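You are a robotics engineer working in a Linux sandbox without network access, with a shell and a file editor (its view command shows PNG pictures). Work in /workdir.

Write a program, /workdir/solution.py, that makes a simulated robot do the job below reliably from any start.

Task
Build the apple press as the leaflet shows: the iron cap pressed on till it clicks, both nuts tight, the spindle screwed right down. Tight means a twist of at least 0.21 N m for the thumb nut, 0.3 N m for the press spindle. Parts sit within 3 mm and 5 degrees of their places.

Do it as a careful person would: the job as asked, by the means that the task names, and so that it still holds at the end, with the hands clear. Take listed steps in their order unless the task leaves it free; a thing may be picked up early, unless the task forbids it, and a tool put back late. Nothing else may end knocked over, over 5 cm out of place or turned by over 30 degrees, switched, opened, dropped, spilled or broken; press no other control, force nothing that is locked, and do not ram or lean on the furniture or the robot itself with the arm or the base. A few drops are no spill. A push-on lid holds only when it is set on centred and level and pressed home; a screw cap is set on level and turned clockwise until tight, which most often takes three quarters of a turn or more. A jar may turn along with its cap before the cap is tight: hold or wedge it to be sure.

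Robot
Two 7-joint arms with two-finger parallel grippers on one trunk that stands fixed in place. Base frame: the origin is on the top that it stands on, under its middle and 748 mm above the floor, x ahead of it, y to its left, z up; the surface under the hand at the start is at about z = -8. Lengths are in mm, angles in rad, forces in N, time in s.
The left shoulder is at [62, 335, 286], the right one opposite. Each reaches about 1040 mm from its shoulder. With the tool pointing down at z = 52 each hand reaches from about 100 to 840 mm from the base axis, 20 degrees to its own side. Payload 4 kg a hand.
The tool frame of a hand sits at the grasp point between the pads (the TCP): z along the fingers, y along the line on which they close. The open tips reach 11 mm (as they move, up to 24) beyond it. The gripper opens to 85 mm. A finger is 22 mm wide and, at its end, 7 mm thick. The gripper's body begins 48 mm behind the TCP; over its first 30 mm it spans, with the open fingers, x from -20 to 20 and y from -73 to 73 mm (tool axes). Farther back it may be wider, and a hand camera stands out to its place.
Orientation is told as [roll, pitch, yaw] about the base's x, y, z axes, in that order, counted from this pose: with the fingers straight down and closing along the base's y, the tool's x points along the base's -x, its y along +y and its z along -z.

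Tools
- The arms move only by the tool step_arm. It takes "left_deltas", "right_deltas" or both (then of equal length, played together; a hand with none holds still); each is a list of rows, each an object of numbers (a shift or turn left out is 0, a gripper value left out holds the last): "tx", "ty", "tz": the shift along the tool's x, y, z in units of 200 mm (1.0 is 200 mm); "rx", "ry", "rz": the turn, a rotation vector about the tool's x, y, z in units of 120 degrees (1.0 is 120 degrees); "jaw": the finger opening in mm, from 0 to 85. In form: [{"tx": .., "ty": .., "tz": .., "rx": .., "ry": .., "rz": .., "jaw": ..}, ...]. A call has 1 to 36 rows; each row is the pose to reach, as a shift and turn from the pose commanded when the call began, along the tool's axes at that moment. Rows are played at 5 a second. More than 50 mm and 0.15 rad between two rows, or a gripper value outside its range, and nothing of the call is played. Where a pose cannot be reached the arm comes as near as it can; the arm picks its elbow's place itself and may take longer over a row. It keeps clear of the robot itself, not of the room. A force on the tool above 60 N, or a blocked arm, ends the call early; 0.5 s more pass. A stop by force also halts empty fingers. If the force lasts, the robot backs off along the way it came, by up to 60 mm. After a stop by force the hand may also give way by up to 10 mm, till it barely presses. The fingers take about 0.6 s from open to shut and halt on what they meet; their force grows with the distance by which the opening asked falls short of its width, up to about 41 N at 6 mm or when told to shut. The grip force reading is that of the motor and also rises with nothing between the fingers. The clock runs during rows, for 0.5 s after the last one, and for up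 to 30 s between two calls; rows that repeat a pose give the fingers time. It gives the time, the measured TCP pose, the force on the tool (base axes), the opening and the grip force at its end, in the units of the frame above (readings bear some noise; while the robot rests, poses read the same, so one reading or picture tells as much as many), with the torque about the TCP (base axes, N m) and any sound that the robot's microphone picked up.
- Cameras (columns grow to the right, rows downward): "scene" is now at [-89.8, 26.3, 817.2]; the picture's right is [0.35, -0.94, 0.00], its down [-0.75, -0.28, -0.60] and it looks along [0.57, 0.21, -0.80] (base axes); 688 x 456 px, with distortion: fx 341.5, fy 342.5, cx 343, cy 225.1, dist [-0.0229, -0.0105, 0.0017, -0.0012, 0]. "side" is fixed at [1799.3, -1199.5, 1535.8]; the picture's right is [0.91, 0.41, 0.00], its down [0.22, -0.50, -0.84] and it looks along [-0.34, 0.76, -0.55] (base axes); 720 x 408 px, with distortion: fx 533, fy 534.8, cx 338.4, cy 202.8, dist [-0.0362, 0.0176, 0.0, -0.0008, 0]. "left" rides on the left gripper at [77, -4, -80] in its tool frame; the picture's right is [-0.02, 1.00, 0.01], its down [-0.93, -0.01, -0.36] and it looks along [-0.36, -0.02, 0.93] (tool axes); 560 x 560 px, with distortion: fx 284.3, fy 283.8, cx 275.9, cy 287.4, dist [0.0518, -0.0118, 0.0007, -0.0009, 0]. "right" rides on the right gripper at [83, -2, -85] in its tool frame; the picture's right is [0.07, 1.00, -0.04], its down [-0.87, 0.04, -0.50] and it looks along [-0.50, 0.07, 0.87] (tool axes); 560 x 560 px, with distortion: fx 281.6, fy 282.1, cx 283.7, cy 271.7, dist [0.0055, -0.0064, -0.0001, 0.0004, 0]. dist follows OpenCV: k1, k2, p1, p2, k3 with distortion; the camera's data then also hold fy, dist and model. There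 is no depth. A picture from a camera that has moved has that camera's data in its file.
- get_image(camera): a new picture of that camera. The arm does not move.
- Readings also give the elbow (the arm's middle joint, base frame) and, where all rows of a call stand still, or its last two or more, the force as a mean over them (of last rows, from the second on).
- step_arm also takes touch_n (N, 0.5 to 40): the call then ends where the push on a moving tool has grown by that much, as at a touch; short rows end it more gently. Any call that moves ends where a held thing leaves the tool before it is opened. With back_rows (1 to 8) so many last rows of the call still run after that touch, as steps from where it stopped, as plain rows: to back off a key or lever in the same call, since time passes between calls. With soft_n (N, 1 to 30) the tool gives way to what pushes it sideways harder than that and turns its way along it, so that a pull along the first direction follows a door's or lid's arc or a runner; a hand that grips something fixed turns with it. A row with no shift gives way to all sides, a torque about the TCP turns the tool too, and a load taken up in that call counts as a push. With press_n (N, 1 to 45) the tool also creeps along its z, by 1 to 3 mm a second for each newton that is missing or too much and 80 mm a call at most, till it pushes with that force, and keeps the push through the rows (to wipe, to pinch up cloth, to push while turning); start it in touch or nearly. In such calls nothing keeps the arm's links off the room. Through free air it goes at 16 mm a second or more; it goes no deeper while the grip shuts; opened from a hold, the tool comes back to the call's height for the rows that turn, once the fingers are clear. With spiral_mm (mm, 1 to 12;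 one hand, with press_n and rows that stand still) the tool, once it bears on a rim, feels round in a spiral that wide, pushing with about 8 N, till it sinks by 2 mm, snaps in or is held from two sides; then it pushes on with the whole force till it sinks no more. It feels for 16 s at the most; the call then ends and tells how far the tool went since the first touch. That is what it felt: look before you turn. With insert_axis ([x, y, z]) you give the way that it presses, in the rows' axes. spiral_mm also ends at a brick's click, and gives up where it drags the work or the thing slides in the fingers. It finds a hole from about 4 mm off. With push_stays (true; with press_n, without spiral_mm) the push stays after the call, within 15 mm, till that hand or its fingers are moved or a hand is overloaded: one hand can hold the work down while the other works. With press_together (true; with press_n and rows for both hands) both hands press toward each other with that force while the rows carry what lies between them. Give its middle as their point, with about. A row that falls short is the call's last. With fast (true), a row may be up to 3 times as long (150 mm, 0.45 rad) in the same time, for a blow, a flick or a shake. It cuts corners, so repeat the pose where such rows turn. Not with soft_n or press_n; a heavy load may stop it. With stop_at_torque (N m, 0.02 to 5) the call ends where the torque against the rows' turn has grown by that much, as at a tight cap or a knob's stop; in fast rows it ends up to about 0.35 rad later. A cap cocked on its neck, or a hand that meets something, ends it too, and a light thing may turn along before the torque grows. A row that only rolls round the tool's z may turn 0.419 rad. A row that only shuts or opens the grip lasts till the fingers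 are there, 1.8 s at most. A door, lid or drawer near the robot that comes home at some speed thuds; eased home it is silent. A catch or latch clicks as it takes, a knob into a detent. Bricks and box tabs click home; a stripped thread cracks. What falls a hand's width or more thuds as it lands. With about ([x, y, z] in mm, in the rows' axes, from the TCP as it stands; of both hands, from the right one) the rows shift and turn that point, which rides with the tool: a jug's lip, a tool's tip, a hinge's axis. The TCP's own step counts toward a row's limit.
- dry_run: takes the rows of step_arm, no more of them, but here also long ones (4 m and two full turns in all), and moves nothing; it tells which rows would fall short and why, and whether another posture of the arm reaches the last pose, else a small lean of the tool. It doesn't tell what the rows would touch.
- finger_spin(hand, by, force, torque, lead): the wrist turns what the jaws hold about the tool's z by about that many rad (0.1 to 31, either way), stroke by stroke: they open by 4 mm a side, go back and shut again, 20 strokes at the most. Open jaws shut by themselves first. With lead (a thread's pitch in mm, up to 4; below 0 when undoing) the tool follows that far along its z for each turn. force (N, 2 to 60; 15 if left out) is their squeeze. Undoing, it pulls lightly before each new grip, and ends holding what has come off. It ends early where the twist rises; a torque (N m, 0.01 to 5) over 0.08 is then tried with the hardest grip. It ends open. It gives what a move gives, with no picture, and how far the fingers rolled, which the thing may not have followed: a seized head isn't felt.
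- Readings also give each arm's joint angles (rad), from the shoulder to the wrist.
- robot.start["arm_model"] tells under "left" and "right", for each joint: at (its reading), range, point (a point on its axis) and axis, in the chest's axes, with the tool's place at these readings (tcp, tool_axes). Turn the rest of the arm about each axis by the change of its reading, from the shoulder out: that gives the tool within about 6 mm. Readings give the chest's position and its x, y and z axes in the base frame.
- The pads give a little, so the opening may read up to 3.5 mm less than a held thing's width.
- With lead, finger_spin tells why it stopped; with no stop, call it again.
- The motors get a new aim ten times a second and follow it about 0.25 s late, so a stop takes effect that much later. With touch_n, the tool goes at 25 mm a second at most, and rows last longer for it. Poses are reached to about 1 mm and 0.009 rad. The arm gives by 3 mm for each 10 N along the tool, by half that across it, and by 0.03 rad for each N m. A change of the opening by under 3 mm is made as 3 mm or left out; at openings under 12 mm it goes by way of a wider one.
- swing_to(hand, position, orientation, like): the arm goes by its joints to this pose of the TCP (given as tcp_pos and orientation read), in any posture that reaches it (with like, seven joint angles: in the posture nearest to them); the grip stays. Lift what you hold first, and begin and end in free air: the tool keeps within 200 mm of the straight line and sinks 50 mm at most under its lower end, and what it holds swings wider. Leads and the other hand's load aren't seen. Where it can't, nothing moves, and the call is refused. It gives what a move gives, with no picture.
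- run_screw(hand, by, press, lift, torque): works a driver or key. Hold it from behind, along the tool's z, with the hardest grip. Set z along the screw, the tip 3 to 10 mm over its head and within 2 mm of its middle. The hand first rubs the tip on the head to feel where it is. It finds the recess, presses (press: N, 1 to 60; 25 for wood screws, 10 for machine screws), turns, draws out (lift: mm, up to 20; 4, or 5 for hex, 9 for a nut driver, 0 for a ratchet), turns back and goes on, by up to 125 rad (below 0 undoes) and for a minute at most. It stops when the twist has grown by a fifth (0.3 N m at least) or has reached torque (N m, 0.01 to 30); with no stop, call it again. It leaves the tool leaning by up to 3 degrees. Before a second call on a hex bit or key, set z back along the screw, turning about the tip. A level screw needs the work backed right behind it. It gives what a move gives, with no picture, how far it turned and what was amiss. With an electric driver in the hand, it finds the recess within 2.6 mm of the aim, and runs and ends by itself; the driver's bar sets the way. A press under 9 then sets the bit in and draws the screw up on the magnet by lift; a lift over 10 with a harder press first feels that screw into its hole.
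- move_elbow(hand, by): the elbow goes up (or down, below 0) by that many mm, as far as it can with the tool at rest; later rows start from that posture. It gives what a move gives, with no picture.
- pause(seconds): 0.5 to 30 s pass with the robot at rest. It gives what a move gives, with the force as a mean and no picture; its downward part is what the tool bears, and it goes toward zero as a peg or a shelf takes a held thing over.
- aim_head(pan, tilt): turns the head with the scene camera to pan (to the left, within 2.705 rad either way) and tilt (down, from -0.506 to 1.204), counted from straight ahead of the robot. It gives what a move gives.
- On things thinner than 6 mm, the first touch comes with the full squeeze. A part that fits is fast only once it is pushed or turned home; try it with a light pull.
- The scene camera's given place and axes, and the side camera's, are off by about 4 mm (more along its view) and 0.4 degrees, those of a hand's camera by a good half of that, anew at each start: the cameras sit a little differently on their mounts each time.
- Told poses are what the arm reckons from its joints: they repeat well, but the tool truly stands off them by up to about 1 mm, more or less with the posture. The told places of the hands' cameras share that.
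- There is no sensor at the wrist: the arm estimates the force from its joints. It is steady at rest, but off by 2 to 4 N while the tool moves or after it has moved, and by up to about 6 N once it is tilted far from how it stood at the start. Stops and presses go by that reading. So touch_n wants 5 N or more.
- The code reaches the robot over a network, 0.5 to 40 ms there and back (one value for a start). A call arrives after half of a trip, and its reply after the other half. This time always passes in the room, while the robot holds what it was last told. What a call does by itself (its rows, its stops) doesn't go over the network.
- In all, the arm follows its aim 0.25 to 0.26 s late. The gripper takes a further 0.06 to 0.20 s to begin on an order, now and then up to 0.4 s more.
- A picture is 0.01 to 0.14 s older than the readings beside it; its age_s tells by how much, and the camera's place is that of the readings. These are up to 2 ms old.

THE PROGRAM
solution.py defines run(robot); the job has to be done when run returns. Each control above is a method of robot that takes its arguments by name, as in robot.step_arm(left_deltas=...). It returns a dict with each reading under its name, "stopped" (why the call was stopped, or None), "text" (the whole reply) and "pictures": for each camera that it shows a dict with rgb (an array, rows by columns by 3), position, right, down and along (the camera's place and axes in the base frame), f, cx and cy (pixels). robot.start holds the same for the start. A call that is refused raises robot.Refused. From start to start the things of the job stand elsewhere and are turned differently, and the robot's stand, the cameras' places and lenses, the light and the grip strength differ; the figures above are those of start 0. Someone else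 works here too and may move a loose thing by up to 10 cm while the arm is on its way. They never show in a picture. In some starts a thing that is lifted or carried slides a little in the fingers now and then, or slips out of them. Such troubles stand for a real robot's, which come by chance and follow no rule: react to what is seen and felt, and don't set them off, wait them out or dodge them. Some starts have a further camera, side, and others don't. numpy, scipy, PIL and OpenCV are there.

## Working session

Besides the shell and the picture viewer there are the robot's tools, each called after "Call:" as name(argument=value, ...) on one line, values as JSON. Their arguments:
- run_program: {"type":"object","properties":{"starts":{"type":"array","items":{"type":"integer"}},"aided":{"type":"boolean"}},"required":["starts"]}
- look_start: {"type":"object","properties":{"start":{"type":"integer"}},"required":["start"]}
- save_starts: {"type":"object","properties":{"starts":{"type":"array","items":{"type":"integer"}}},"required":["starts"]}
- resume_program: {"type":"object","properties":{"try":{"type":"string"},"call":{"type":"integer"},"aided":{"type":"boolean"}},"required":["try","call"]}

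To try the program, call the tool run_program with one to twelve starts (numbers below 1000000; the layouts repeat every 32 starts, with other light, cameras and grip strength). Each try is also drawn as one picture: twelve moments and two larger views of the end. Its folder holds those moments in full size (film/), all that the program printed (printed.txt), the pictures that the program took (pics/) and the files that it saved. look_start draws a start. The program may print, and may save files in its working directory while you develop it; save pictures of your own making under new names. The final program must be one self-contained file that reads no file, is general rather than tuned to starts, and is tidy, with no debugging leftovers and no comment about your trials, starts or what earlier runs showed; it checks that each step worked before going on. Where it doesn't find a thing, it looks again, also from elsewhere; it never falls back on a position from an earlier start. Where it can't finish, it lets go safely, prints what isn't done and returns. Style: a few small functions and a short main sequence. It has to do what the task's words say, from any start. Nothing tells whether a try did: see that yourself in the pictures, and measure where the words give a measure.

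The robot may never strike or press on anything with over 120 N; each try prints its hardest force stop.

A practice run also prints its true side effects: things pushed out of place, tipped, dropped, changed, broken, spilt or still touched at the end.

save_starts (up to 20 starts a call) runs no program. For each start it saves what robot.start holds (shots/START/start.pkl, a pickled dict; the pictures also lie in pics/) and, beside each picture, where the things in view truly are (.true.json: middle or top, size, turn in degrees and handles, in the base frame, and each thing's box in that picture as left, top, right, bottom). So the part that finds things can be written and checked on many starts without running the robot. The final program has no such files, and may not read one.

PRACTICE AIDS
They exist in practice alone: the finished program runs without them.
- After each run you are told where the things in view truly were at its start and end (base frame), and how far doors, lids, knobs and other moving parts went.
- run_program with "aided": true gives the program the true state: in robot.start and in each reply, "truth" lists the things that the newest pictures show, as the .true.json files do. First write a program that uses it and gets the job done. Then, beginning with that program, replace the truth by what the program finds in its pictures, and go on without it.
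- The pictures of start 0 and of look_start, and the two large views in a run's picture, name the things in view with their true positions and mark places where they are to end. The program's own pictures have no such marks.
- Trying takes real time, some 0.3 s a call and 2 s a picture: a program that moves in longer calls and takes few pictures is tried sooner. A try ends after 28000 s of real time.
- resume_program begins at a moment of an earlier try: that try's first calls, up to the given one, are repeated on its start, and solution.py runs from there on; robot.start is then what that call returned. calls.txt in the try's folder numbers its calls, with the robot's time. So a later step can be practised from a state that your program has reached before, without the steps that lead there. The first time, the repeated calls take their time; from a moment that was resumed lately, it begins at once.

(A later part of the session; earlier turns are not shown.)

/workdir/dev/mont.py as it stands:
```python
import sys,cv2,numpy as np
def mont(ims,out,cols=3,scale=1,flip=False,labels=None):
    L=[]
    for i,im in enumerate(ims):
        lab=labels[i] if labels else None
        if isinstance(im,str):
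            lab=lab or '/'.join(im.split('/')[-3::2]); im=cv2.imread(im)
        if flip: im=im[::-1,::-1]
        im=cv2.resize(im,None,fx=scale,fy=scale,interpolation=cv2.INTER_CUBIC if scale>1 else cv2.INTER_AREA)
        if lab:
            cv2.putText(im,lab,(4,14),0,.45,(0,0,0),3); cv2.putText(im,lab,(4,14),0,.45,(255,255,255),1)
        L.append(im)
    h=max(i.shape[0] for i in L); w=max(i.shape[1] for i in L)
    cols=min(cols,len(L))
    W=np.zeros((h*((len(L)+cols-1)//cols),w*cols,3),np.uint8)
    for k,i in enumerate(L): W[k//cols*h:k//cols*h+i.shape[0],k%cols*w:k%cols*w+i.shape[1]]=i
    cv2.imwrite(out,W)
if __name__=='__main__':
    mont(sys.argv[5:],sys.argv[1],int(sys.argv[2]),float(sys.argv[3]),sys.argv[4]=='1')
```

```bash
cd /workdir; cat src/b_models.py src/d_arm.py
```

```text
# ---------------------------------------------------------------- models
# The press's frame lies on the board under its middle: x to the spout, the posts along y.
# All measures are at size 1; the kit's true size is measured on the press.

FLOOR, RIM, SOCKET, GROOVE = 28, 48, 54, 88
POST, SHOULDER, STUD_TOP = 96, 174, 202
BOARD_THICKNESS = 12


def press_shape():
    corners = (np.arange(10) + 0.5) * PI / 5
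    decagon = np.c_[np.cos(corners), np.sin(corners), 0 * corners] / np.cos(PI / 10)
    socket = loop(oblong(4.75, 13.25, RIM) + SOCKET * X)
    bowl = np.vstack([circle(85.9, 44), circle(82.8, 44)])
    posts = [tube(*size).at(shift(y=y)) for y in (POST, -POST)
             for size in ((7, 30, SHOULDER), (4, SHOULDER, STUD_TOP))]
    guides = [box((17.5, 8.8, 26), (86.8, y, RIM - 13)) for y in (17.3, -17.3)]
    edges = [loop(decagon * r + RIM * Z) for r in (45.9, 62.1)]
    edges += [carry_edges(turn(Z * k * PI / 5), socket) for k in range(10)]
    edges += [bowl[bowl[:, 0] < 79], *(p.edges for p in posts), *(g.edges[g.edges[:, 2] > RIM - 1] for g in guides)]
    return join(tube(86, 22, 44, 82.8), tube(83, 22, FLOOR), tube(62, FLOOR, RIM, 47), *posts, *guides,
                box((30, 226, 16), (0, 0, 22)), box((30, 40, 12), (95, 0, 28)), edges=edges)


def stave_shape():
    body, core = box((25.8, 9, 111), (0, 0, 57.5)), box((21.8, 5, 115), (0, 0, 57.5))
    return join(body, core, edges=[body.edges, *(loop(oblong(10.9, 2.5, z)) for z in (0, 115))])


def beam_shape():
    bar, bush = box((225, 29.6, 14), (0, 0, 7)), tube(14, 14, 22, 6.2)
    holes = [carry_edges(shift(x=x), circle(4.5, z)) for x in (POST, -POST) for z in (0, 14)]
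    return join(bar, bush, edges=[bar.edges, bush.edges, *holes])


def spindle_shape():
    handle = tube(6.15, -43.2, 43.2).at(shift(z=76.2) @ turn(Y * PI / 2))
    return join(tube(10.8, 64, 85.5), tube(5.1, 0, 64), handle)


def tip_reach(opening):
    """How far the finger tips stand beyond the TCP."""
    return np.sqrt(57.15 ** 2 - (opening / 2 - 5.5) ** 2) - 32.8


def finger_shape(opening):
    y, z = opening / 2, tip_reach(opening)

    def link(a, b, width, thickness):
        a, b = np.r_[0, a], np.r_[0, b]
        return box((width, thickness, norm(b - a) + 10)).at(frame((a + b) / 2, b - a, X))

    return join(box((22, 6.8, 37.5), (0, y + 3.4, z - 18.75)), box((16, 6, 36), (0, y + 9.6, z - 23.5)),
                link((y + 7, z - 45), (y + 26, z - 51), 27, 12), link((y + 7, z - 47), (13, -80), 39, 12),
                link((y + 26, z - 49), (55 + y / 8, -60 - y * 0.65), 27, 13))


@lru_cache(maxsize=200)
def hand_shape(opening):
    finger = finger_shape(opening)
    hand = join(finger, finger.at(turn(Z * PI)), box((32, 50, 54), (0, 0, -75)), box((32, 76, 40), (0, 0, -83)),
                tube(39, -200, -99), tube(50, -360, -200), box((24, 40, 42), (-47, 0, -101)),
                box((44, 40, 40), (85, -3, -98)), box((50, 96, 70), (60, 0, -143)))
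    return join(hand, edges=[hand.edges[::3]])


PRESS = press_shape()
BOARD = box((340, 800, BOARD_THICKNESS), (35, 0, -BOARD_THICKNESS / 2))
TABLE = box((3000, 3000, 40), (0, 0, -BOARD_THICKNESS - 20))
HOLDERS = {
    "sieve": [box((16, 46, 16), (160, 115, 8))],
    "stave": [box((23, 40, 18), (x, -171.5 - 46 * k, 9)) for k in range(5) for x in (65, -40)],
    "spindle": [tube(20, 0, 30, 6.7).at(shift(65, 325))],
}
FIXTURES = join(*itertools.chain(*HOLDERS.values()))
SHAPES = {
    "sieve": box((33, 4, 44), (0, 0, 22)),
    "ring": tube(45, 0, 8.8, 17.8),
    "stave": stave_shape(),
    "hoop": join(tube(65.5, 0, 17, 62), tube(65, 14, 17, 50.8),
                 edges=[circle(65.5, 0), circle(65.5, 17), circle(50.8, 17), circle(50.8, 14)]),
    "plunger": join(tube(45, 0, 16), tube(14, 16, 116)),
    "cap": tube(17.9, 0, 14.6),
    "beam": beam_shape(),
    "nut": join(tube(14.7, 4, 14, 4), tube(9, 0, 4, 4)),
    "spindle": spindle_shape(),
}
COUNTS = {**dict.fromkeys(SHAPES, 1), "stave": 10, "nut": 2}
OBLONG = ("sieve", "stave", "beam", "spindle")
REVERSIBLE = ("stave", "ring")

# The edges that tell a part's foot from its top; on the sieve, the sides of its lowest holes.
FOOT_MARKS = {"cap": [circle(14, 0)], "hoop": [circle(62, 0)], "nut": [circle(9, 0)],
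              "sieve": [line((x, y, 6), (x, y, 7)) for x in np.linspace(-13.2, 13.2, 12) for y in (2, -2)]}

# A thread's pitch, how far the part goes down on it, its tight twist, and the turn after which the part grips alike.
Thread = namedtuple("Thread", "pitch length tight period")
THREADS = {"nut": Thread(1.25, 8, 0.21, PI / 6), "spindle": Thread(5, 22, 0.3, PI)}

# How a part can rest, as turns from the way it stands in the press.
RESTS = {"sieve": [0 * X, X * PI / 2], "ring": [0 * X], "stave": [0 * X, X * PI / 2, Y * PI / 2],
         "hoop": [0 * X, X * PI / 2, X * PI], "plunger": [0 * X, X * 1.87], "cap": [0 * X, X * PI / 2, X * PI],
         "beam": [0 * X, X * PI / 2], "nut": [0 * X, X * PI / 2, X * PI], "spindle": [0 * X, X * 1.49]}

# Brightness, redness and yellowness beside the board's, and how far they vary; in the order of the search.
TINTS = {"hoop": [(0.05, -0.05, -0.17), (0.6, 0.22, 0.33)], "beam": [(-0.36, 0.57, -0.19), (0.6, 0.45, 0.55)],
         "ring": [(0.36, -0.12, -0.23), (0.6, 0.22, 0.3)], "plunger": [(-0.03, 0.14, 0.18), (0.6, 0.28, 0.45)],
         "stave": [(-0.41, 0.21, 0.18), (0.6, 0.26, 0.5)], "cap": [(-0.75, -0.06, -0.23), (0.6, 0.22, 0.3)],
         "nut": [(-0.3, 0.15, 0.63), (0.6, 0.3, 0.62)], "spindle": [(0.06, -0.06, -0.18), (0.6, 0.22, 0.33)],
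         "sieve": [(0.02, -0.06, -0.19), (0.6, 0.22, 0.33)]}

ROUND, FACES, EDGES = np.arange(20) * PI / 10, (0, PI), (PI / 2, -PI / 2)


def round_axis(height, headings, radius=0):
    return [turn(Z * heading) @ shift(0, radius, height) for heading in headings]


# Where a part can be pinched: the places, with y across the fingers, the width there,
# how far the tips must at least reach beyond the place, and how awkward the pinch is.
PINCHES = {
    "sieve": [(round_axis(40, FACES), 4, 5, 0), (round_axis(36, EDGES), 33, -10, 2),
              (round_axis(27, EDGES), 33, -10, 2.3), (round_axis(10, EDGES), 33, 0, 4),
              ([shift(z=22) @ turn(X * side) for side in EDGES], 44, 0, 5)],
    "ring": [(round_axis(12.5, ROUND), 0, 8, 0), (round_axis(5, ROUND, 29.5), 31, 0, 1)],
    "stave": [(round_axis(105, FACES), 9, 0, 0), (round_axis(102, EDGES), 25.8, -7, 2),
              *((round_axis(z, FACES), 9, 0, 5 - z / 30) for z in (85, 70, 55)),
              *((round_axis(z, EDGES), 25.8, -7, 5 - z / 30) for z in (85, 70, 55))],
    "hoop": [(round_axis(17, ROUND, 57.5), 16, 5, 0)],
    "plunger": [(round_axis(102, ROUND), 28, 5, 0), (round_axis(70, ROUND), 28, 5, 1)],
    "cap": [(round_axis(12.5, ROUND), 35.8, 3, 0), (round_axis(7.3, ROUND), 35.8, 0, 2)],
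    "beam": [(round_axis(12.5, FACES), 29.6, 3, 0),
             ([turn(Z * side) @ shift(x, 0, 10.5) for x in (25, -25) for side in FACES], 29.6, 3, 3),
             ([shift(x, 0, 7) @ turn(X * side) for x in (30, -30) for side in EDGES], 14, 5, 3),
             (round_axis(22, ROUND), 28, 4, 4)],
    "nut": [(round_axis(13.5, ROUND), 29, 5, 0), (round_axis(6.3, ROUND), 29, 0, 2)],
    "spindle": [(round_axis(78, FACES), 21.8, 5, 0.8),
                (round_axis(78, np.add.outer(FACES, (0.27, -0.27)).ravel()), 21.8, 5, 0),
                (round_axis(50, np.add.outer(EDGES, (0, 0.1, -0.1, 0.35, -0.35)).ravel()), 11.5, 4, 1),
                ([shift(x, 0, 76.2) @ turn(X * (side + lean))
                  for x in (25, -25) for side in EDGES for lean in (0.08, -0.08)], 11.5, 4, 3)],
}
Grip = namedtuple("Grip", "pose width free shut cost")


def depths(tilt):
    """How far the tips may reach beyond the place; fingers that come aslant may take a flat thing by their corners."""
    sine, cosine = abs(np.sin(tilt)), abs(np.cos(tilt))
    return 10, 8, 7, 6, 5, 4, 3, 1.2, *((corner - 11 * cosine) / sine for corner in (3, 1.2) if 0.7 < sine < 0.99)


@lru_cache(maxsize=None)
def grips(kind, size):
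    """The ways to hold a part.  A pinch of width 0 spreads the fingers in a hole instead."""
    found = []
    for places, width, bite, cost in PINCHES[kind]:
        width *= size
        tilts = np.r_[-165:181:15, -85, 85] * DEG if width else [0]
        openings = (width, width + 17, 0) if width else (0, 0, 19)
        for place, tilt in itertools.product(places, tilts):
            pose = shift(*place[:3, 3] * (size - 1)) @ place @ turn(X * PI) @ turn(Y * tilt)
            found += [Grip(pose @ shift(z=depth - tip_reach(width)), *openings, cost + (10 - depth) / 3)
                      for depth in depths(tilt) if depth >= bite]
    return found


# ---------------------------------------------------------------- arms

UPPER_ARM, FOREARM, HAND = 421.0, 314.4, 309.6


class Arm:
    """One arm.  A stance is its wrist's radius, bearing and height, the tool's axis and the wrist's roll."""

    def __init__(self, robot, side):
        self.robot, self.side = robot, side
        joints = robot.start["arm_model"][side]["point"]
        self.shoulder = np.r_[joints[0][:2], joints[1][2]] + robot.start["chest position"]
        self.mount_error, self.offset, self.heard_click = np.eye(4), np.zeros(3), False
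        self.held, self.hold, self.grip = None, None, None
        self.note(robot.start)
        self.jaw = min(self.opening, 85)
        self.mount = inv(self.pose) @ View(robot.start["pictures"][side]).pose

    def note(self, reply):
        read = {name: np.array(reply[f"{self.side}_{name}"])
                for name in ("tcp_pos", "orientation", "torque", "opening", "elbow")}
        self.pose = shift(*read["tcp_pos"] + self.offset)
        self.pose[:3, :3] = Rotation.from_euler("xyz", read["orientation"]).as_matrix() * (-1, 1, -1)
        self.torque, self.elbow, self.opening, self.reply = read["torque"], read["elbow"], float(read["opening"]), reply
        self.heard_click |= bool(re.search("heard.*(snap|click)", reply["text"]))

    def call(self, control, **arguments):
        try:
            self.note(control(**arguments))
        except self.robot.Refused as refusal:
            raise Failed(refusal) from None

    def is_at(self, pose, slack):
        off = between(self.pose, pose)
        return max(norm(off[:3]), 170 * norm(off[3:])) < slack

    def rows(self, poses):
        steps = (between(np.eye(4), inv(self.pose) @ pose) / np.repeat([200, 120 * DEG], 3) for pose in poses)
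        return [dict(zip(("tx", "ty", "tz", "rx", "ry", "rz"), step.tolist()), jaw=float(self.jaw)) for step in steps]

    def play(self, poses, **options):
        for first in range(0, len(poses), 36):
            batch = poses[first:first + 36]
            self.call(self.robot.step_arm, **{f"{self.side}_deltas": self.rows(batch)}, **options)
            if self.held and (self.opening < 1 or "left the tool" in (self.reply["stopped"] or "")):
                part, self.held = self.held, None
                raise Failed(f"the {part.kind} slipped out of the fingers")
            if self.reply["stopped"] or not self.is_at(batch[-1], 12):
                break
        return self.reply

    def slide(self, goal, pace=20.0, **options):
        """Moves straight to the goal, by pace mm a row."""
        step = between(self.pose, goal)
        count = int(max(norm(step[:3]), 330 * norm(step[3:])) / pace) + 1
        return self.play([nudged(self.pose, step * (k + 1) / count) for k in range(count)], **options)

    def lift(self, height, pace=20.0, **options):
        return self.slide(shift(z=height) @ self.pose, pace, **options)

    def creep(self, place, heights):
        """Brings what it holds down toward the place in steps, each of which makes up for what it was off by."""
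        self.slide(shift(z=heights[0]) @ place @ inv(self.hold))
        for height in heights[1:]:
            off = between(self.pose @ self.hold, shift(z=height) @ place)
            self.slide(nudged(self.pose @ self.hold, off * (0.7, 0.7, 1, 0, 0, 0.7)) @ inv(self.hold))

    def roll(self, angle, pitch=0.0, **options):
        """Turns the hand clockwise about its own axis, along a thread of this pitch.  Returns the twist on it."""
        angles = np.linspace(0, angle, int(abs(angle) / (0.14 if pitch else 0.2)) + 2)[1:]
        self.play([self.pose @ turn(Z * a) @ shift(z=a * pitch / (2 * PI)) for a in angles], **options)
        return self.torque[2]

    def set_jaw(self, opening):
        self.jaw = np.clip(opening, 0, 85)
        self.play([self.pose])

    def press(self, force, rows=4, **options):
        """Bears straight down with this force."""
        return self.play([self.pose] * rows, press_n=force, **options)

    def view(self):
        picture = self.robot.get_image(camera=self.side)["pictures"][self.side]
        picture["position"] = picture["position"] + self.offset
        return View(picture, self.mount_error, hand_shape(self.opening).at(self.pose))

    def body(self):
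        """The hand with what it holds, or else with its fingers all along their way to the opening asked."""
        if self.held:
            return join(hand_shape(self.opening), self.held.shape.at(self.hold))
        openings = np.linspace(self.jaw, self.opening, int(abs(self.jaw - self.opening) / 20 + 1.9))
        return join(*map(hand_shape, openings))

    def elbow_for(self, wrist):
        span = norm(wrist - self.shoulder)
        ahead = unit(wrist - self.shoulder)
        along = (UPPER_ARM ** 2 - FOREARM ** 2 + span ** 2) / (2 * span)
        return self.shoulder + ahead * along + unit(Z - ahead * ahead[2]) * np.sqrt(max(UPPER_ARM ** 2 - along ** 2, 0))

    def unrolled(self, wrist, axis):
        """The tool's pose with the last joint in the middle of its range."""
        return frame(wrist + HAND * axis, axis, wrist - self.elbow_for(wrist))

    def stance(self, pose):
        axis = pose[:3, 2]
        wrist = pose[:3, 3] - HAND * axis
        x, y = (wrist - self.shoulder)[:2]
        rolled = pose[:3, 0] @ self.unrolled(wrist, axis)[:3, :3]
        bearing = np.arctan2(y, x)
        return np.r_[np.hypot(x, y), bearing, wrist[2], axis @ turn(Z * bearing)[:3, :3],
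                     np.arctan2(rolled[1], rolled[0])]

    def pose_at(self, stance):
        swung = turn(Z * stance[1])[:3, :3]
        wrist = self.shoulder * (1, 1, 0) + swung[:, 0] * stance[0] + Z * stance[2]
        return self.unrolled(wrist, swung @ unit(stance[3:6])) @ turn(Z * stance[6])

    def leeway(self, stance):
        """About how many mm the stance is from the end of the arm's reach or from the other arm; below 0 beyond."""
        apart = np.hypot(stance[0] * np.cos(stance[1]), stance[0] * np.sin(stance[1]) + 2 * self.shoulder[1])
        wrist = self.shoulder * (1, 1, 0) + (stance[0], 0, stance[2])
        span, forearm, axis = norm(wrist - self.shoulder), unit(wrist - self.elbow_for(wrist)), unit(stance[3:6])
        bend, hinge = np.arccos(np.clip(forearm @ axis, -1, 1)), unit(np.cross(forearm, axis))
        return min(728 - span, span - 265, stance[0] - 190, apart - 145,
                   200 * min(2.0 - bend, bend - 0.3, hinge[1] + 0.3, 2.9 - abs(stance[6])))

    def reaches(self, pose):
        return self.leeway(self.stance(pose)) > 0

    def clearance(self, pose, body, room):
        """How near the body at this pose, or the arm behind it, comes to the room."""
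        wrist = carry(pose, -HAND * Z)
        elbow = self.elbow_for(wrist)
        links = np.vstack([np.linspace(self.shoulder, elbow, 16)[4:], np.linspace(elbow, wrist, 10)])
        return min(gap(body.at(pose), room), room.distance(links).min() - 45)

    def raised(self, stance, height):
        """The stance with the TCP at least this high, drawn in or out as far as the reach asks."""
        stance = stance + np.eye(7)[2] * max(0, height - self.pose_at(stance)[2, 3])
        while self.leeway(stance) < 0 and abs(stance[0] - 380) > 10:
            stance[0] += 10 * np.sign(380 - stance[0])
        return stance

    def leg(self, a, b, pace):
        """Stances from a to b, in steps that move no point of the hand by much more than pace."""
        turned = abs(b[1] - a[1]) + abs(b[6] - a[6]) + 2 * norm(b[3:6] - a[3:6])
        length = norm((b - a)[:3] * (1, max(a[0], b[0]), 1)) + 130 * turned
        return np.linspace(a, b, int(length / pace) + 2)

    def leg_is_free(self, a, b, body, room, need):
        stances, k = self.leg(a, b, 4), 0
        while k < len(stances):
            clear = self.clearance(self.pose_at(stances[k]), body, room)
            if clear < need or self.leeway(stances[k]) < min(self.leeway(a), self.leeway(b), 0) - 4:
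                return False
            k += max(2, int((clear - need / 2) / 4))
        return True

    def way_up(self, pose, height, body, room):
        """Stances that lead from the pose up to the height: straight, or after a step up, back or aside."""
        start, clear = self.stance(pose), self.clearance(pose, body, room)
        need = min(14, 0.6 * clear, clear - 1)
        for length, direction in ((0, Z), *itertools.product((50, 100, 160), (Z, -pose[:3, 2], X, -X, Y, -Y))):
            step = self.stance(shift(*length * direction) @ pose)
            way = [start, step, self.raised(step, height)]
            if (self.leeway(step) >= min(self.leeway(start), 0)
                    and all(self.leg_is_free(a, b, body, room, need) for a, b in zip(way, way[1:]))):
                return way
        return None

    def route(self, goal, body, room, hazards):
        """The corners of a free way up, across and down to the goal; if it can be, across above the hazards."""
        ends, lowest = (self.pose, goal), min(self.pose[2, 3], goal[2, 3])
        heights = np.arange(lowest, max(lowest + 1, 470), 25)
        for across, height in itertools.product(((join(room, hazards), 18), (room, 6)), heights):
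            if self.leg_is_free(*(self.raised(self.stance(end), height) for end in ends), body, *across):
                up, down = (self.way_up(end, height, body, room) for end in ends)
                if up and down and self.leg_is_free(up[-1], down[-1], body, *across):
                    return up + down[::-1]
        raise Failed("no free way for the arm")

    def follow(self, corners, **options):
        """Goes through the corners with the elbow kept on top, and tells whether it got to the last."""
        poses = [self.pose]
        for a, b in zip(corners, corners[1:]):
            if not np.allclose(a, b) or b is corners[-1]:
                fine = [self.pose_at(stance) for stance in self.leg(a, b, 2)]
                for pose in fine:
                    step, left = between(poses[-1], pose), norm(pose[:3, 3] - fine[-1][:3, 3])
                    if norm(step[:3]) > min(44, 12 + left) or norm(step[3:]) > 0.113:
                        poses.append(pose)
                poses.append(fine[-1])
        tilted = np.cumsum(norm(np.diff(np.array(poses)[:, :3, 2], axis=0), axis=1)) // 0.35
        for stretch in np.split(np.array(poses[1:]), np.flatnonzero(np.diff(tilted)) + 1):
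            if self.play(stretch, **options)["stopped"]:
                raise Failed(self.reply["stopped"])
            if not self.is_at(stretch[-1], 12):
                return False
            if not self.is_at(stretch[-1], 3):
                self.slide(stretch[-1])
            self.raise_elbow()
            if not self.is_at(stretch[-1], 3.5):
                return False
        return True

    def raise_elbow(self):
        sag = self.elbow_for(carry(self.pose, -HAND * Z))[2] - self.elbow[2]
        if sag > 15:
            self.call(self.robot.move_elbow, hand=self.side, by=float(sag))
            sag2 = self.elbow_for(carry(self.pose, -HAND * Z))[2] - self.elbow[2]
            if sag > 50 or sag2 > 15: log("elbow", round(sag), round(sag2), *extra(self.reply))

    def straighten(self):
        """Goes up into a posture with the elbow on top and the wrist in the middle of its range."""
        if self.pose[2, 3] < 370:
            self.lift(370 - self.pose[2, 3], 40)
        bearing = self.stance(self.pose)[1]
        pose = self.pose_at(np.r_[400, bearing, 700, -Z, 0])
        angles = Rotation.from_matrix(pose[:3, :3] * (-1, 1, -1)).as_euler("xyz")
        like = [float(-np.sign(self.shoulder[1]) * bearing), 0.3, 0, 1.3, 0, 1.5, 0]
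        self.call(self.robot.swing_to, hand=self.side, position=pose[:3, 3].tolist(), orientation=angles.tolist(),
                  like=like)
```

```bash
cd /workdir/dev; cat S.py hooks.py ed.py; ls; cat ../build.sh; nproc
```

```text
import glob,sys,time,pickle
sys.path.insert(0,'/workdir/dev')
for _f in sorted(glob.glob('/workdir/src/*.py')): exec(compile(open(_f).read(),_f,'exec'))
from geo import load
from mont import mont
from truth import truth,start
np.set_printoptions(suppress=True,linewidth=170,precision=2)
def overlay(view,shapes,size=300,blockers=None,pad=10,full=False):
    E=np.vstack([view.edges_of(s,blockers) for s in shapes]); uv=view.pixels(E[:,:3])
    if full or not len(uv): lo=np.zeros(2); k=size/view.size.max()
    else: lo=uv.min(0)-pad; k=size/(uv.max(0)+pad-lo).max()
    im=cv2.warpAffine(np.clip(view.image[:,:,::-1],0,255).astype(np.uint8),np.array([[k,0,-k*lo[0]],[0,k,-k*lo[1]]]),(size,size),flags=cv2.INTER_CUBIC)
    for a in np.round((uv-lo)*k).astype(int):
        if k>1.5: cv2.circle(im,tuple(a),1,(255,0,0),-1)
        else: im[min(a[1],size-1),min(a[0],size-1)]=(255,60,0)
    return im
del run
exec(open('/workdir/dev/hooks.py').read())
def unpack(d):
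    v=View(d['picture']); v.pose=d['pose']; v.hand=d['hand'] and Shape(**d['hand']); return v
class FakeRobot:
    def __init__(s,n): s.start=start(n%32)
def bench_of(run):
    n=int(run.rstrip('/').split('start')[-1]); d=pickle.load(open(f'/workdir/runs/{run}/survey.pkl','rb'))
    b=Bench(FakeRobot(n)); b.press,b.size,b.views=d['press'],d['size'],[unpack(v) for v in d['views']]; b.n=n
    b.board=d.get('board',b.press); b.saved=d.get('parts')
    return b
import json
from PIL import Image
def pic(run,n):
    f=glob.glob(f'/workdir/runs/{run}/pics/{int(n):03d}_*.png')[0]
    d=json.load(open(f[:-3]+'json')); d['rgb']=np.array(Image.open(f).convert('RGB'))
    return View(d,pickle.load(open(f'/workdir/runs/{run}/survey.pkl','rb'))['errors']['right' in f])
# ---- dev hooks
import pickle, time
np.set_printoptions(suppress=True, linewidth=170, precision=2)
def vec(p): return (between(np.eye(4), p) * [1, 1, 1, 57.3, 57.3, 57.3]).round(2)
NAMES = {"oak stave": "stave", "drain ring": "ring", "spout sieve": "sieve", "basket hoop": "hoop", "wooden plunger": "plunger", "cross beam": "beam", "iron cap": "cap"}
def truth_parts(things, size):
    out = []
    for t in things:
        if t["name"] in NAMES:
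            out.append(Part(NAMES[t["name"]], shift(*t["centre"][:2], t["foot_top_z"][0]) @ turn(Z * t["yaw"] * DEG), size))
    return out
def extra(r): return [l for l in r["text"].split("\n") if not l.startswith(("left_", "right_", "chest", "head", "time", "left joints", "right joints"))]
def say(arm, tag, goal=None):
    r = arm.reply
    print(f"{r['time_s']:6.1f} {tag}", "" if goal is None else (between(goal, arm.pose) * [1, 1, 1, 57.3, 57.3, 57.3]).round(2), "f", arm.force, "t", arm.torque, "o", arm.opening, r[arm.side + "_gripper_force"], extra(r))
def log(*a): print("      ", *[(round(float(x[0]), 2), x[1]) if isinstance(x, tuple) else x for x in a])
_init = View.__init__
def _keep(self, picture, mount_error=np.eye(4), hand=None):
    _init(self, picture, mount_error, hand); self.picture = picture
View.__init__ = _keep
def pack(v): return dict(picture=v.picture, pose=v.pose, hand=v.hand and vars(v.hand))
_dumps = []
def dump(b, views):
    _dumps.append(1)
    if len(_dumps) < 12 and "FakeRobot" not in globals():
        pickle.dump(dict(press=b.press, board=b.board, size=b.size, views=[pack(v) for v in views], errors=[a.mount_error for a in b.arms], mounts=[a.mount for a in b.arms], parts=[(p.kind, p.pose, p.built_in) for p in b.parts]), open("survey.pkl" if len(_dumps) == 1 else f"survey{len(_dumps)}.pkl", "wb"))
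        for v in views: del v.picture
        print("   [survey%d]" % len(_dumps))
_note = Arm.note
_events = []
def _n(self, reply):
    _note(self, reply); r = reply; self.force = np.array(r[self.side + '_force'])
    for l in extra(r):
        if any(w in l for w in ("heard", "leant", "blocked", "left the", "leaves", "slid", "60 N")) and reply is not self.robot.start:
            print("  **", r["time_s"], l); _events.append((r["time_s"], l[:50])) if "thud" not in l else 0
    return r
Arm.note = _n
if "run" in globals():
    _run, _print, _mis = run, print, []
    def print(*a, **k):
        if a and a[0] == "!! MISHAP" and "let fall" not in a[3]: _mis.append((*a[1:3], a[3][8:48], a[4]))
        _print(*a, **k)
    def run(robot):
        t = time.time()
        try: _run(robot)
        finally: _print(" " * 2500 * ("STATE" not in globals())); _print("SUMMARY", _mis, _events, "cpu", round(time.process_time()), "real", round(time.time() - t), "MB", __import__("resource").getrusage(0).ru_maxrss // 1024)

def sub(f, a, b, n=1):
    import glob
    p=glob.glob('/workdir/src/'+f+'*')[0]; s=open(p).read()
    assert s.count(a)>=1, (f, a)
    open(p,'w').write(s.replace(a,b,n))
def span(f, start, end, new):
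    import glob
    p=glob.glob('/workdir/src/'+f+'*')[0]; s=open(p).read()
    i=s.index(start); j=s.index(end,i) if end else len(s)
    open(p,'w').write(s[:i]+new+s[j:])
S.py
at.py
crop.py
drops.py
e1.py
ed.py
ends.py
final.py
geo.py
hooks.py
leaf.py
lg.sh
lib0.py
meas1.py
meas2.py
meas3.py
meas4.py
meas5.py
mkstate.py
mont.py
press.pkl
rebuild.py
restore.py
smoke.py
solution_025.py
solution_033.py
state.py
stats.py
t1.py
t10.py
t11.py
t12.py
t13.py
t14.py
t15.py
t16.py
t17.py
t18.py
t19.py
t2.py
t20.py
t21.py
t22.py
t23.py
t24.py
t25.py
t26.py
t27.py
t28.py
t29.py
t3.py
t30.py
t31.py
t32.py
t33.py
t34.py
t35.py
t36.py
t37.py
t38.py
t39.py
t4.py
t40.py
t41.py
t42.py
t43.py
t44.py
t45.py
t46.py
t47.py
t48.py
t49.py
t5.py
t50.py
t51.py
t52.py
t53.py
t54.py
t55.py
t56.py
t57.py
t58.py
t59.py
t6.py
t7.py
t8.py
t9.py
tight.py
tints.pkl
truth.py
v0.pkl
x1.py
x2.py
x3.py
x4.py
x5.py
x6.py
x7.py
x8.py
x9.py
#!/bin/bash
cd /workdir; cat src/*.py "$@" > solution.py; python3 -m py_compile solution.py
2
```

```bash
cd /workdir; grep -n 'spindle' -A0 runs/035_start134/printed.txt | cut -c1-200; awk '/== spindle/{f=1} f' runs/035_start134/printed.txt | cut -c1-220 | head -80
```

```text
12:       found spindle 0.59 0.8 [554. 376.  18.] [-0.06  0.99  0.09] next 0
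--
212:== spindle left 3 85 3.0 True
--
218:!! MISHAP 18 1 Failed('the spindle does not show in the fingers') 1260.3 []
--
223:Looking again, as the spindle does not show in the fingers.
--
227:== spindle left 3 85 3.0 True
--
249:!! MISHAP 18 2 Failed('the spindle does not go into its place') 1501.2 []
--
253:Looking again, as the spindle does not go into its place.
--
257:== spindle left 3 85 3.0 True
--
299:4 10 6 17 23 17 13 30 47 48^ 50^ 41^ 45^ 48^ The spindle is tight at 0.48 N m.
--
303:SUMMARY [(18, 1, 'the spindle does not show in the fingers', 1260.3), (18, 2, "the spindle does not go into its place')", 1501.2)] [(611.0, 'heard: snap')] cpu 270 real 4781 MB 280
== spindle left 3 85 3.0 True
       pregrasp [-0.78  0.43  0.37  0.44  0.58 -1.22] (0.48, 138)
1248.3 at [-0.12 -0.16  0.7  -0.13  0.12  0.06] f [-0.4 -0.5 -0.1] t [ 0.25 -0.36  0.05] o 28.4 0.0 []
1249.4 shut 11.0 [-0.02 -0.06  0.7   0.1  -0.39  0.04] f [-1.  -0.7 -0.2] t [ 0.32 -0.32  0.02] o 12.4 22.0 []
       narrow 0.27 rolled 0.39
       hold [-0.19 -0.06  0.42  0.18 -0.09  0.65] 0.27
!! MISHAP 18 1 Failed('the spindle does not show in the fingers') 1260.3 []
       narrow 0.29 rolled 0.46
       hold [ -0.37   0.22   3.16   0.39 -10.74   0.64] 0.46
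       host [ 0.2  -0.08  0.66  0.   -0.01 -0.  ] (0.74, 109)
       down [-0.65 -1.08  0.6   0.14  0.06 -0.14] [-1.8 -1.6  4.3]
Looking again, as the spindle does not show in the fingers.
       in seat? [-0.66  0.06 21.58 -0.34  0.8  -0.56] 0.13
   [survey2]
       studied [553. 376.  18.] [-0.06  0.99  0.09] 0.53
== spindle left 3 85 3.0 True
       pregrasp [ 0.44 -1.87  0.45 -1.73 -0.14 -0.59] (0.47, 137)
1414.9 at [-0.63 -0.67 -0.3   0.08  0.12  0.02] f [-0.3 -1.4  1.2] t [ 0.52 -0.39  0.1 ] o 28.8 0.1 []
1416.0 shut 11.0 [-0.63 -0.57 -0.    0.08  0.12  0.02] f [-0.3 -1.2  1.4] t [ 0.51 -0.42  0.12] o 12.4 21.7 []
       hold [-0.37  0.19 -1.03  0.13 -0.26  0.13] 0.47
       host [-1.93  0.29 -0.02  0.    0.   -0.06] (0.38, 361)
       wider [-4.7  -1.34 -2.33  0.    0.   -0.31] 0.63
       down [-0.05  0.22 14.63 -0.23 -0.23 -0.25] [-1.2 -2.   1.2]
1452.9 spiral  f [-4.9 -2.3  9.8] t [ 0.18 -0.11  0.31] o 11.6 21.3 ['the left tool went since the first touch: [-1.6, 2.1, -0.1]']
       down [ 0.25  4.04 14.54 -0.04 -0.34  3.65]
       hold [-0.94 -0.25  0.23 -1.79 -0.34  0.09] 0.49
       host [-1.59  0.66 -0.28  0.    0.   -0.07] (0.32, 382)
       wider [-4.59 -1.13 -1.98  0.    0.   -0.34] 0.59
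       down [-0.45 -0.5  14.18 -0.13 -0.05 -0.23] [-1.4 -2.6  2. ]
1476.5 spiral  f [-2.1 -3.2  9.1] t [ 0.17 -0.42  0.5 ] o 11.6 21.3 ['the left tool went since the first touch: [-3.8, 1.7, -0.2]']
       down [-2.82  2.13 13.94 -0.81 -0.3   2.07]
       hold [ 0.32 -0.19 -1.55 -0.28 -3.46  0.72] 0.49
       host [-1.88  0.45  0.14  0.    0.    0.01] (0.37, 417)
       wider [-4.24 -0.98 -2.02  0.    0.   -0.33] 0.58
       down [ 0.78 -0.13 14.04 -0.62 -0.54  0.26] [-0.9 -2.4  2.4]
1500.1 spiral  f [-1.4 -1.1  5.8] t [ 0.24 -0.36  0.49] o 11.6 21.6 ['the left tool went since the first touch: [3.9, -2.8, -0.2]']
       down [ 4.4  -2.27 14.18 -0.47 -0.72  4.04]
!! MISHAP 18 2 Failed('the spindle does not go into its place') 1501.2 []
       hold [-1.64  0.33  0.9   0.01 -0.58 -0.68] 0.44
       host [ 0.14  0.06  0.3   0.   -0.   -0.  ] (0.67, 109)
       down [ 0.51 -0.93  0.52  0.23 -0.07  0.35] [-2.1 -1.8  4.8]
Looking again, as the spindle does not go into its place.
       in seat? [ -0.55  -0.2   22.28  -1.56   1.01 117.24] 0.18
   [survey3]
       studied [555. 376.  18.] [-0.06  0.99  0.09] 0.5
== spindle left 3 85 3.0 True
       pregrasp [-0.68  0.35  0.56  0.37  0.58 -1.34] (0.48, 138)
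1653.3 at [-0.5  -0.1   0.58 -0.23  0.1   0.08] f [ 0.7 -1.   0.7] t [ 0.4  -0.13  0.15] o 28.4 0.0 []
1654.2 shut 11.0 [-0.5  -0.1   0.58 -0.03 -0.4   0.06] f [ 0.6 -1.1  0.8] t [ 0.44 -0.03  0.11] o 12.4 21.6 []
       hold [-0.53  0.2   0.67  0.12 -0.64 -0.13] 0.46
       host [-1.75  0.4  -0.15  0.    0.   -0.11] (0.35, 354)
       wider [-4.81 -1.14 -2.35  0.    0.   -0.21] 0.65
       down [ 1.37 -0.1   1.95 -0.18  0.17 -0.02] [-1.5 -2.2  2.7]
       host [ 2.57  0.82  0.15  0.    0.   -0.02] (0.31, 797)
       wider [4.06 3.22 1.54 0.   0.   0.02] 0.6
       idle 0.04 left
       host [2.53 0.07 0.05 0.   0.   0.08] (0.31, 759)
       wider [ 4.09  2.72 -0.53  0.    0.   -0.12] 0.57
       stands [-0.24 -0.05 21.7   0.18 -0.31 16.33] [-0.24  0.03  0.6   0.13 -0.33 -1.7 ] 0.59
1722.8 hold 1 [-0.13 -0.14  0.53  0.3  -0.21  0.09] f [-0.4 -0.5 -0.2] t [ 0.22 -0.28 -0.03] o 20.8 22.0 []
1728.8 stroke 2.85  f [-2.  -0.7  3.4] t [ 0.09 -0.09  0.19] o 20.8 22.0 []
       stands [ -0.08  -0.2   19.26  -0.36  -0.38 167.89] [ 0.03  0.21  0.66 -0.28  0.22  0.11] 0.64
1737.6 hold 1 [-0.63  0.06 -0.13  0.    0.58 -0.11] f [ 0.2 -1.6  2.1] t [ 0.12 -0.12  0.1 ] o 20.8 21.4 []
1742.8 stroke 2.85  f [ 1.6 -3.   3.1] t [ 0.29 -0.1   0.16] o 20.8 21.5 []
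       stands [ -0.1   -0.18  16.41   0.27  -0.28 -10.57] [-0.06 -0.2  -0.47  0.3  -0.25  1.24] 0.63
1751.1 hold 0 [-0.13 -0.14 -0.08  0.09 -0.13 -0.18] f [ 0.2 -1.7  0.5] t [ 0.26 -0.1   0.15] o 20.8 21.9 []
1756.2 stroke 2.86  f [-0.8 -4.   2.8] t [ 0.39 -0.21  0.12] o 20.8 21.9 []
       stands [ -0.1   -0.17  14.82  -0.44  -0.33 168.68] [ 0.07  0.19  1.01 -0.25  0.27  0.75] 0.62
1764.3 hold 0 [ 0.17 -0.24  0.41  0.04  0.23 -0.33] f [-0.8 -2.2  0.5] t [ 0.36 -0.13  0.  ] o 20.8 21.7 []
1769.5 stroke 2.84  f [-2.2 -2.4  3.6] t [ 0.28 -0.03  0.05] o 20.8 21.8 []
       stands [ -0.08  -0.15  12.1    0.21  -0.27 -11.01] [-0.05 -0.16 -0.32  0.24 -0.24  0.35] 0.6
1780.0 hold 3 [ 0.97 -0.14  0.03 -0.32 -0.17 -0.14] f [-0.5 -2.6  0.8] t [ 0.46 -0.2   0.15] o 20.8 21.8 []
1785.1 stroke 2.85  f [-1.6 -1.6  3.5] t [ 0.25 -0.02  0.18] o 20.8 21.7 []
       stands [ -0.08  -0.16   9.74  -0.37  -0.36 169.36] [ 0.05  0.18  0.24 -0.27  0.22  0.84] 0.6
1793.7 hold 0 [ 0.07 -0.24 -0.11  0.14  0.15 -0.09] f [-1.3 -1.3  1.2] t [ 0.21 -0.4   0.08] o 20.8 21.9 []
1798.9 stroke 2.85  f [-0.1 -4.3  3.2] t [ 0.18 -0.34  0.19] o 20.8 22.0 []
       stands [ -0.08  -0.14   7.3    0.2   -0.24 -10.54] [-0.05 -0.15  0.36  0.22 -0.22  1.34] 0.6
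1807.3 hold 0 [0.37 0.26 0.73 0.02 0.11 0.19] f [ 0.6 -0.9  0.2] t [0.05 0.   0.2 ] o 20.8 21.9 []
1812.5 stroke 2.85  f [-3.2 -1.4  5.1] t [ 0.29 -0.09  0.1 ] o 20.8 21.7 []
       stands [ -0.07  -0.13   4.82  -0.36  -0.2  167.82] [ 0.04  0.14  0.32 -0.16  0.23  0.26] 0.63
```

```bash
cd /workdir; for f in runs/03[0-5]_*/printed.txt; do awk -v F=$f '/^       press \[/{p=$0} /== spindle/{f=($5>60)&&($7=="True"); if(f) print F, $0} /idle/{f=0} f&&/ hold | host |wider| down |spiral|MISHAP/{print substr($0,1,100)}' $f; done | head -120; grep 'press \[' runs/035_*/printed.txt | cut -c1-220
```

```text
runs/030_start74/printed.txt == spindle left 3 85 3.7 True
       hold [-0.1  -0.3   0.93 -1.08 -0.87 -0.13] 0.41
       host [ 0.21  0.45  0.45  0.    0.   -0.09] (0.62, 160)
       down [-0.17  0.16 14.76 -0.01  0.24  0.22] [1.7 1.2 2.2]
1246.4 spiral  f [ 2.5 -1.7  8.3] t [-0.32 -0.18  0.36] o 12.6 34.6 ['the left tool went since the f
       down [ 0.48  2.65 14.53 -0.04  0.59 -4.31]
       hold [ 0.16 -0.2  -1.32  0.17 -0.31  0.03] 0.42
       host [ 0.29  0.61  0.41  0.    0.   -0.12] (0.61, 195)
       down [ 0.12 -0.54  2.56 -0.08 -0.21  0.03] [2.8 0.8 1.6]
       host [ 0.26  0.17  0.02  0.    0.   -0.04] (0.56, 962)
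runs/030_start75/printed.txt == spindle right 3 85 3.0 True
       hold [-0.26  0.26 -0.67 -0.01  0.23  0.12] 0.49
       host [-0.53  0.27 -0.44  0.    0.   -0.13] (0.66, 207)
       down [-0.45 -0.42 13.79 -0.29 -0.1  -0.01] [ 0.   3.8 -1. ]
1384.4 spiral  f [0.7 3.6 0.8] t [ 0.12  0.19 -0.98] o 11.9 28.7 ['the right tool went since the fir
       down [ 0.85 -2.28 -2.23 -0.29  0.19 -0.41]
       host [ 0.52  0.21 -0.39  0.    0.   -0.12] (0.55, 596)
runs/030_start76/printed.txt == spindle left 3 85 1.7 True
       hold [ 0.25 -0.1   0.09  0.15 -0.79 -1.04] 0.47
       host [ 0.11 -0.25  0.3   0.    0.   -0.16] (0.5, 302)
       down [-0.22 -0.37 -2.23 -0.1   0.39 -0.37] [ 2.5  1.8 -2.9]
       host [-0.8  -0.05 -0.05  0.    0.   -0.02] (0.59, 818)
runs/030_start77/printed.txt == spindle left 12 85 2.7 True
       hold [-3.01  0.01  0.59 -0.56  4.14  0.27] 0.46
       host [ 0.05  0.57 -0.42  0.    0.    0.08] (0.51, 132)
       down [-0.21 -0.06 -2.31  0.05 -0.35  0.06] [-3.7 -1.3  1. ]
       host [-0.11 -0.68 -0.21  0.    0.   -0.25] (0.58, 746)
runs/030_start78/printed.txt == spindle left 2 85 1.7 True
       hold [-0.45  0.16  0.46  0.16  0.07 -0.54] 0.47
       host [-0.08  0.03 -0.01  0.    0.   -0.07] (0.59, 378)
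       down [ 0.83 -0.59  0.28  0.11  0.19  0.07] [1.4 3.2 9.1]
       host [ 0.33 -0.09  0.17  0.    0.    0.  ] (0.62, 923)
runs/030_start79/printed.txt == spindle left 3 85 3.0 True
       hold [-0.7  -0.12  0.31  0.73 -0.02 -0.07] 0.51
       host [ 0.65 -0.21 -0.13  0.    0.   -0.26] (0.59, 244)
       down [-0.18 -0.99  1.55 -0.22  0.07 -0.45] [ 0.4 -0.2  0. ]
       host [-0.4   0.02 -0.06  0.    0.    0.01] (0.49, 807)
runs/030_start81/printed.txt == spindle left 2 85 1.7 True
       hold [-0.12  0.23  0.02  0.09 -0.31  1.33] 0.45
       host [ 0.43 -0.07 -0.38  0.    0.   -0.12] (0.56, 313)
       down [ 0.16  0.74 -1.22 -0.11 -0.36  0.1 ] [0.1 1.4 1.6]
       host [-0.26 -0.03  0.14  0.    0.    0.03] (0.57, 779)
runs/030_start82/printed.txt == spindle right 5 90 1.0 True
       hold [-1.51  0.08 -0.35  0.01  0.04  1.14] 0.41
       host [-0.25 -0.3   0.24  0.    0.   -0.15] (0.52, 171)
       down [ 0.37 -0.37  0.02  0.04 -0.47  0.05] [-3.7  2.5  4. ]
       host [ 0.15  0.44 -0.15  0.    0.   -0.02] (0.53, 951)
runs/030_start83/printed.txt == spindle right 12 86 4.0 True
       hold [ 1.26  0.06  0.44  0.15  0.19 -0.29] 0.22
!! MISHAP 18 1 Failed('the spindle does not show in the fingers') 1218.6 []
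       hold [-0.44 -0.03 -0.41  0.23  0.11  0.06] 0.09
runs/030_start83/printed.txt == spindle right 8 85 3.0 True
       hold [-0.28  0.23  0.5  -0.56 -0.25 -0.32] 0.5
       host [-0.27  0.19  0.21  0.    0.   -0.05] (0.64, 155)
       down [-0.43 -0.26 14.89 -0.25  0.65 -0.01] [ 2.3 -1.7  1.9]
1405.2 spiral  f [ 1.3 -1.9  0.6] t [0.13 0.25 0.27] o 12.5 28.4 ['the right tool went since the fir
       down [-1.35 -0.92 -3.45 -0.83  0.19 -0.13]
       host [ 0.32  0.3  -0.25  0.    0.   -0.08] (0.59, 920)
runs/032_start84/printed.txt == spindle left 3 85 1.7 True
       hold [ 0.54  0.02 -0.21 -0.35  0.63 -0.42] 0.4
       host [-0.22 -0.53 -0.22  0.    0.   -0.13] (0.56, 380)
       down [ 0.12  0.18 -1.47  0.14  0.2   0.1 ] [2.7 1.7 5.8]
       host [ 0.03 -0.49 -0.05  0.    0.    0.05] (0.6, 863)
runs/032_start86/printed.txt == spindle right 3 85 2.0 True
       hold [-0.85  0.17 -0.87 -0.13 -0.01  0.07] 0.33
       host [ 0.5   0.27 -0.03  0.    0.    0.02] (0.53, 448)
       down [-0.58 -0.43 13.64 -0.09  0.12 -0.02] [-0.3 -1.  -2.9]
1191.4 spiral  f [ 0.1 -1.4 -1. ] t [ 0.09 -0.03  0.17] o 10.4 24.7 ['the right tool went since the 
       down [-0.32 -3.58 -2.58 -1.67  0.94  0.02]
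       host [ 0.45  0.56  0.51  0.    0.   -0.04] (0.59, 915)
runs/032_start87/printed.txt == spindle right 3 85 1.7 True
       hold [-0.06  0.49  0.2   0.3   0.11 -0.84] 0.54
       host [ 0.13  0.07  0.48  0.    0.   -0.02] (0.56, 130)
       down [-1.94 -0.77 -2.77 -0.58  0.27  0.24] [5.2 3.7 1.5]
       host [0.38 0.13 0.2  0.   0.   0.08] (0.63, 947)
runs/032_start88/printed.txt == spindle left 3 85 3.7 True
       hold [-0.11 -0.38 -0.85  0.88  0.14  0.31] 0.49
       host [-0.76 -0.58  0.33  0.    0.    0.1 ] (0.62, 211)
       down [ 0.47  0.5   1.2  -0.14 -0.3  -0.06] [1.8 0.4 1.9]
       host [ 0.41  0.37 -0.31  0.    0.   -0.23] (0.54, 624)
runs/032_start89/printed.txt == spindle left 3 85 3.7 True
       hold [-0.38  0.17 -0.48 -0.74  0.37 -0.12] 0.25
!! MISHAP 18 1 Failed('the spindle does not show in the fingers') 1414.9 []
       hold [-0.07  0.12 -0.14 -0.36  0.21  0.76] 0.11
runs/032_start89/printed.txt == spindle left 3 85 2.0 True
       hold [-0.26  0.06  0.19 -0.08 -0.71  0.35] 0.48
       host [ 0.47  0.06 -0.4   0.    0.   -0.2 ] (0.55, 147)
       down [ 0.4  -0.42  0.9  -0.12 -0.07  0.06] [-0.5  0.9  2.1]
       host [ 0.44 -0.61 -0.14  0.    0.    0.07] (0.64, 893)
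runs/032_start90/printed.txt == spindle right 3 85 1.7 True
       hold [ 0.58 -0.26 -0.69  0.17  0.72 -0.01] 0.46
       host [ 0.4  -0.99 -0.2   0.    0.    0.01] (0.57, 221)
       down [-0.02  0.05 14.71 -0.17 -0.12  0.06] [ 1.1 -0.8  1.3]
1298.7 spiral  f [ 1.2 -2.3 -0.5] t [ 0.03 -0.26  0.19] o 11.1 24.6 ['the right tool went since the 
       down [-1.14  1.23 -2.12 -0.8  -0.01  0.41]
       host [ 0.27 -1.05 -0.06  0.    0.    0.01] (0.68, 817)
runs/032_start91/printed.txt == spindle left 3 85 3.7 True
       hold [-0.09 -0.31 -0.78  0.15  1.57  0.29] 0.43
       host [-0.7   0.87  0.07  0.    0.   -0.01] (0.65, 271)
       down [-0.15  0.15  0.23  0.07 -0.04  0.1 ] [ 1.4 -1.   9.3]
       host [ 0.13  1.28 -0.1   0.    0.   -0.03] (0.59, 794)
runs/032_start92/printed.txt == spindle left 3 85 1.7 True
       hold [ 0.41 -0.01  0.86  0.1  -0.47 -0.11] 0.49
       host [-0.73  0.08  0.81  0.    0.   -0.06] (0.65, 166)
       down [ 0.83 -0.83 -4.36 -0.27 -0.06  0.03] [-3.5  1.5 -4. ]
       host [-0.86  0.69  0.27  0.    0.   -0.31] (0.64, 798)
runs/032_start94/printed.txt == spindle left 3 85 1.7 True
       hold [-1.3  -0.38  0.96 -1.53 -1.28  0.76] 0.56
       host [ 0.2   0.31  0.62  0.    0.   -0.19] (0.6, 119)
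       down [ 0.95 -1.33 -3.84 -0.01 -0.42 -0.11] [-5.3  3.5 -3.3]
       host [ 0.2  -0.22  0.09  0.    0.    0.09] (0.59, 826)
runs/035_start133/printed.txt == spindle right 2 85 1.7 True
       hold [ 0.62 -0.22 -0.87  0.27 -1.47 -0.08] 0.44
       host [-0.42 -0.71  0.29  0.    0.   -0.05] (0.43, 307)
       wider [-0.34 -0.53  1.08  0.    0.   -0.13] 0.5
       down [-0.05 -0.76 -3.21  0.04  0.1  -0.12] [-0.9  4.9 -0.7]
       host [-0.74  0.27  0.72  0.    0.   -0.08] (0.64, 997)
runs/035_start134/printed.txt == spindle left 3 85 3.0 True
       hold [-0.19 -0.06  0.42  0.18 -0.09  0.65] 0.27
!! MISHAP 18 1 Failed('the spindle does not show in the fingers') 1260.3 []
runs/035_start127/printed.txt:       press [530.92 163.     1.95   0.     0.    -4.9 ] 0.956 [ 0.12  1.15 -1.09 -0.15  0.11  0.17] [-0.92 -0.91  4.01 -0.1   0.02 -0.02] (0.8, 5172) (0.82, 3464)
runs/035_start133/printed.txt:       press [487.29 -41.85   4.23   0.     0.    40.36] 0.931 [ 1.79 -2.1  -0.13 -0.12 -0.09  0.01] [ 0.91 -0.17  4.58 -0.15  0.18 -0.14] (0.82, 5110) (0.82, 3368)
runs/035_start134/printed.txt:       press [522.26  86.64   8.01   0.     0.     1.09] 0.958 [ 0.69 -1.78  3.11 -0.17  0.26 -0.21] [ 2.87 -1.04 -1.86 -0.1  -0.02  0.08] (0.79, 5172) (0.83, 3580)
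runs/035_start135/printed.txt:       press [478.05 237.16   5.23   0.     0.     3.7 ] 0.974 [ 1.71  0.74  0.93 -0.07  0.15 -0.01] [ 0.6  -2.88 -3.77  0.04  0.54 -0.2 ] (0.79, 5243) (0.86, 3317)
runs/035_start136/printed.txt:       press [558.63 219.16   3.79   0.     0.    -4.41] 0.973 [-1.47 -0.96  1.59  0.01  0.25  0.3 ] [-0.02 -4.41 -2.07 -0.17  0.15  0.05] (0.82, 5258) (0.83, 3742)
runs/035_start137/printed.txt:       press [547.03 207.23   9.72   0.     0.    -5.13] 0.982 [-1.14  0.15 -0.16 -0.11  0.01 -0.17] [-1.67 -3.31 -0.77 -0.12 -0.06 -0.04] (0.83, 4892) (0.84, 3572)
runs/035_start142/printed.txt:       press [509.54 296.89   4.19   0.     0.     4.74] 0.93 [-1.1   0.13 -1.76 -0.14 -0.03  0.07] [ 1.58  0.91 -1.26 -0.38 -0.02  0.22] (0.82, 4969) (0.82, 3677)
runs/035_start143/printed.txt:       press [527.78 185.3    8.71   0.     0.     1.  ] 1.0 [-1.88  0.79  6.89  0.21  0.05  0.26] [ 1.69  1.21 -2.33  0.06  0.22  0.1 ] (0.84, 5069) (0.72, 3601)
runs/035_start144/printed.txt:       press [502.37 108.2    5.99   0.     0.    -1.7 ] 0.94 [ 1.18  0.87 -2.35 -0.04  0.2  -0.17] [ 0.14 -3.02 -1.09 -0.02 -0.01  0.3 ] (0.81, 5035) (0.77, 3442)
runs/035_start149/printed.txt:       press [451.71 284.9   10.34   0.     0.     5.37] 0.992 [-0.61 -2.32  2.43 -0.18 -0.14 -0.05] [-0.57  0.25 -1.22 -0.07 -0.07 -0.08] (0.79, 5203) (0.83, 3678)
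runs/035_start157/printed.txt:       press [492.16 -21.89   8.79   0.     0.    40.04] 0.998 [-1.45 -0.77 -2.76 -0.13  0.07  0.02] [ 1.14 -3.11  2.05 -0.02  0.27 -0.01] (0.81, 5152) (0.86, 3277)
runs/035_start159/printed.txt:       press [530.81 161.89   1.74   0.     0.    -4.98] 0.956 [-0.93  0.82 -0.55 -0.11 -0.18  0.04] [ 1.37 -1.05  0.72 -0.21 -0.07  0.04] (0.84, 5101) (0.86, 3406)
```

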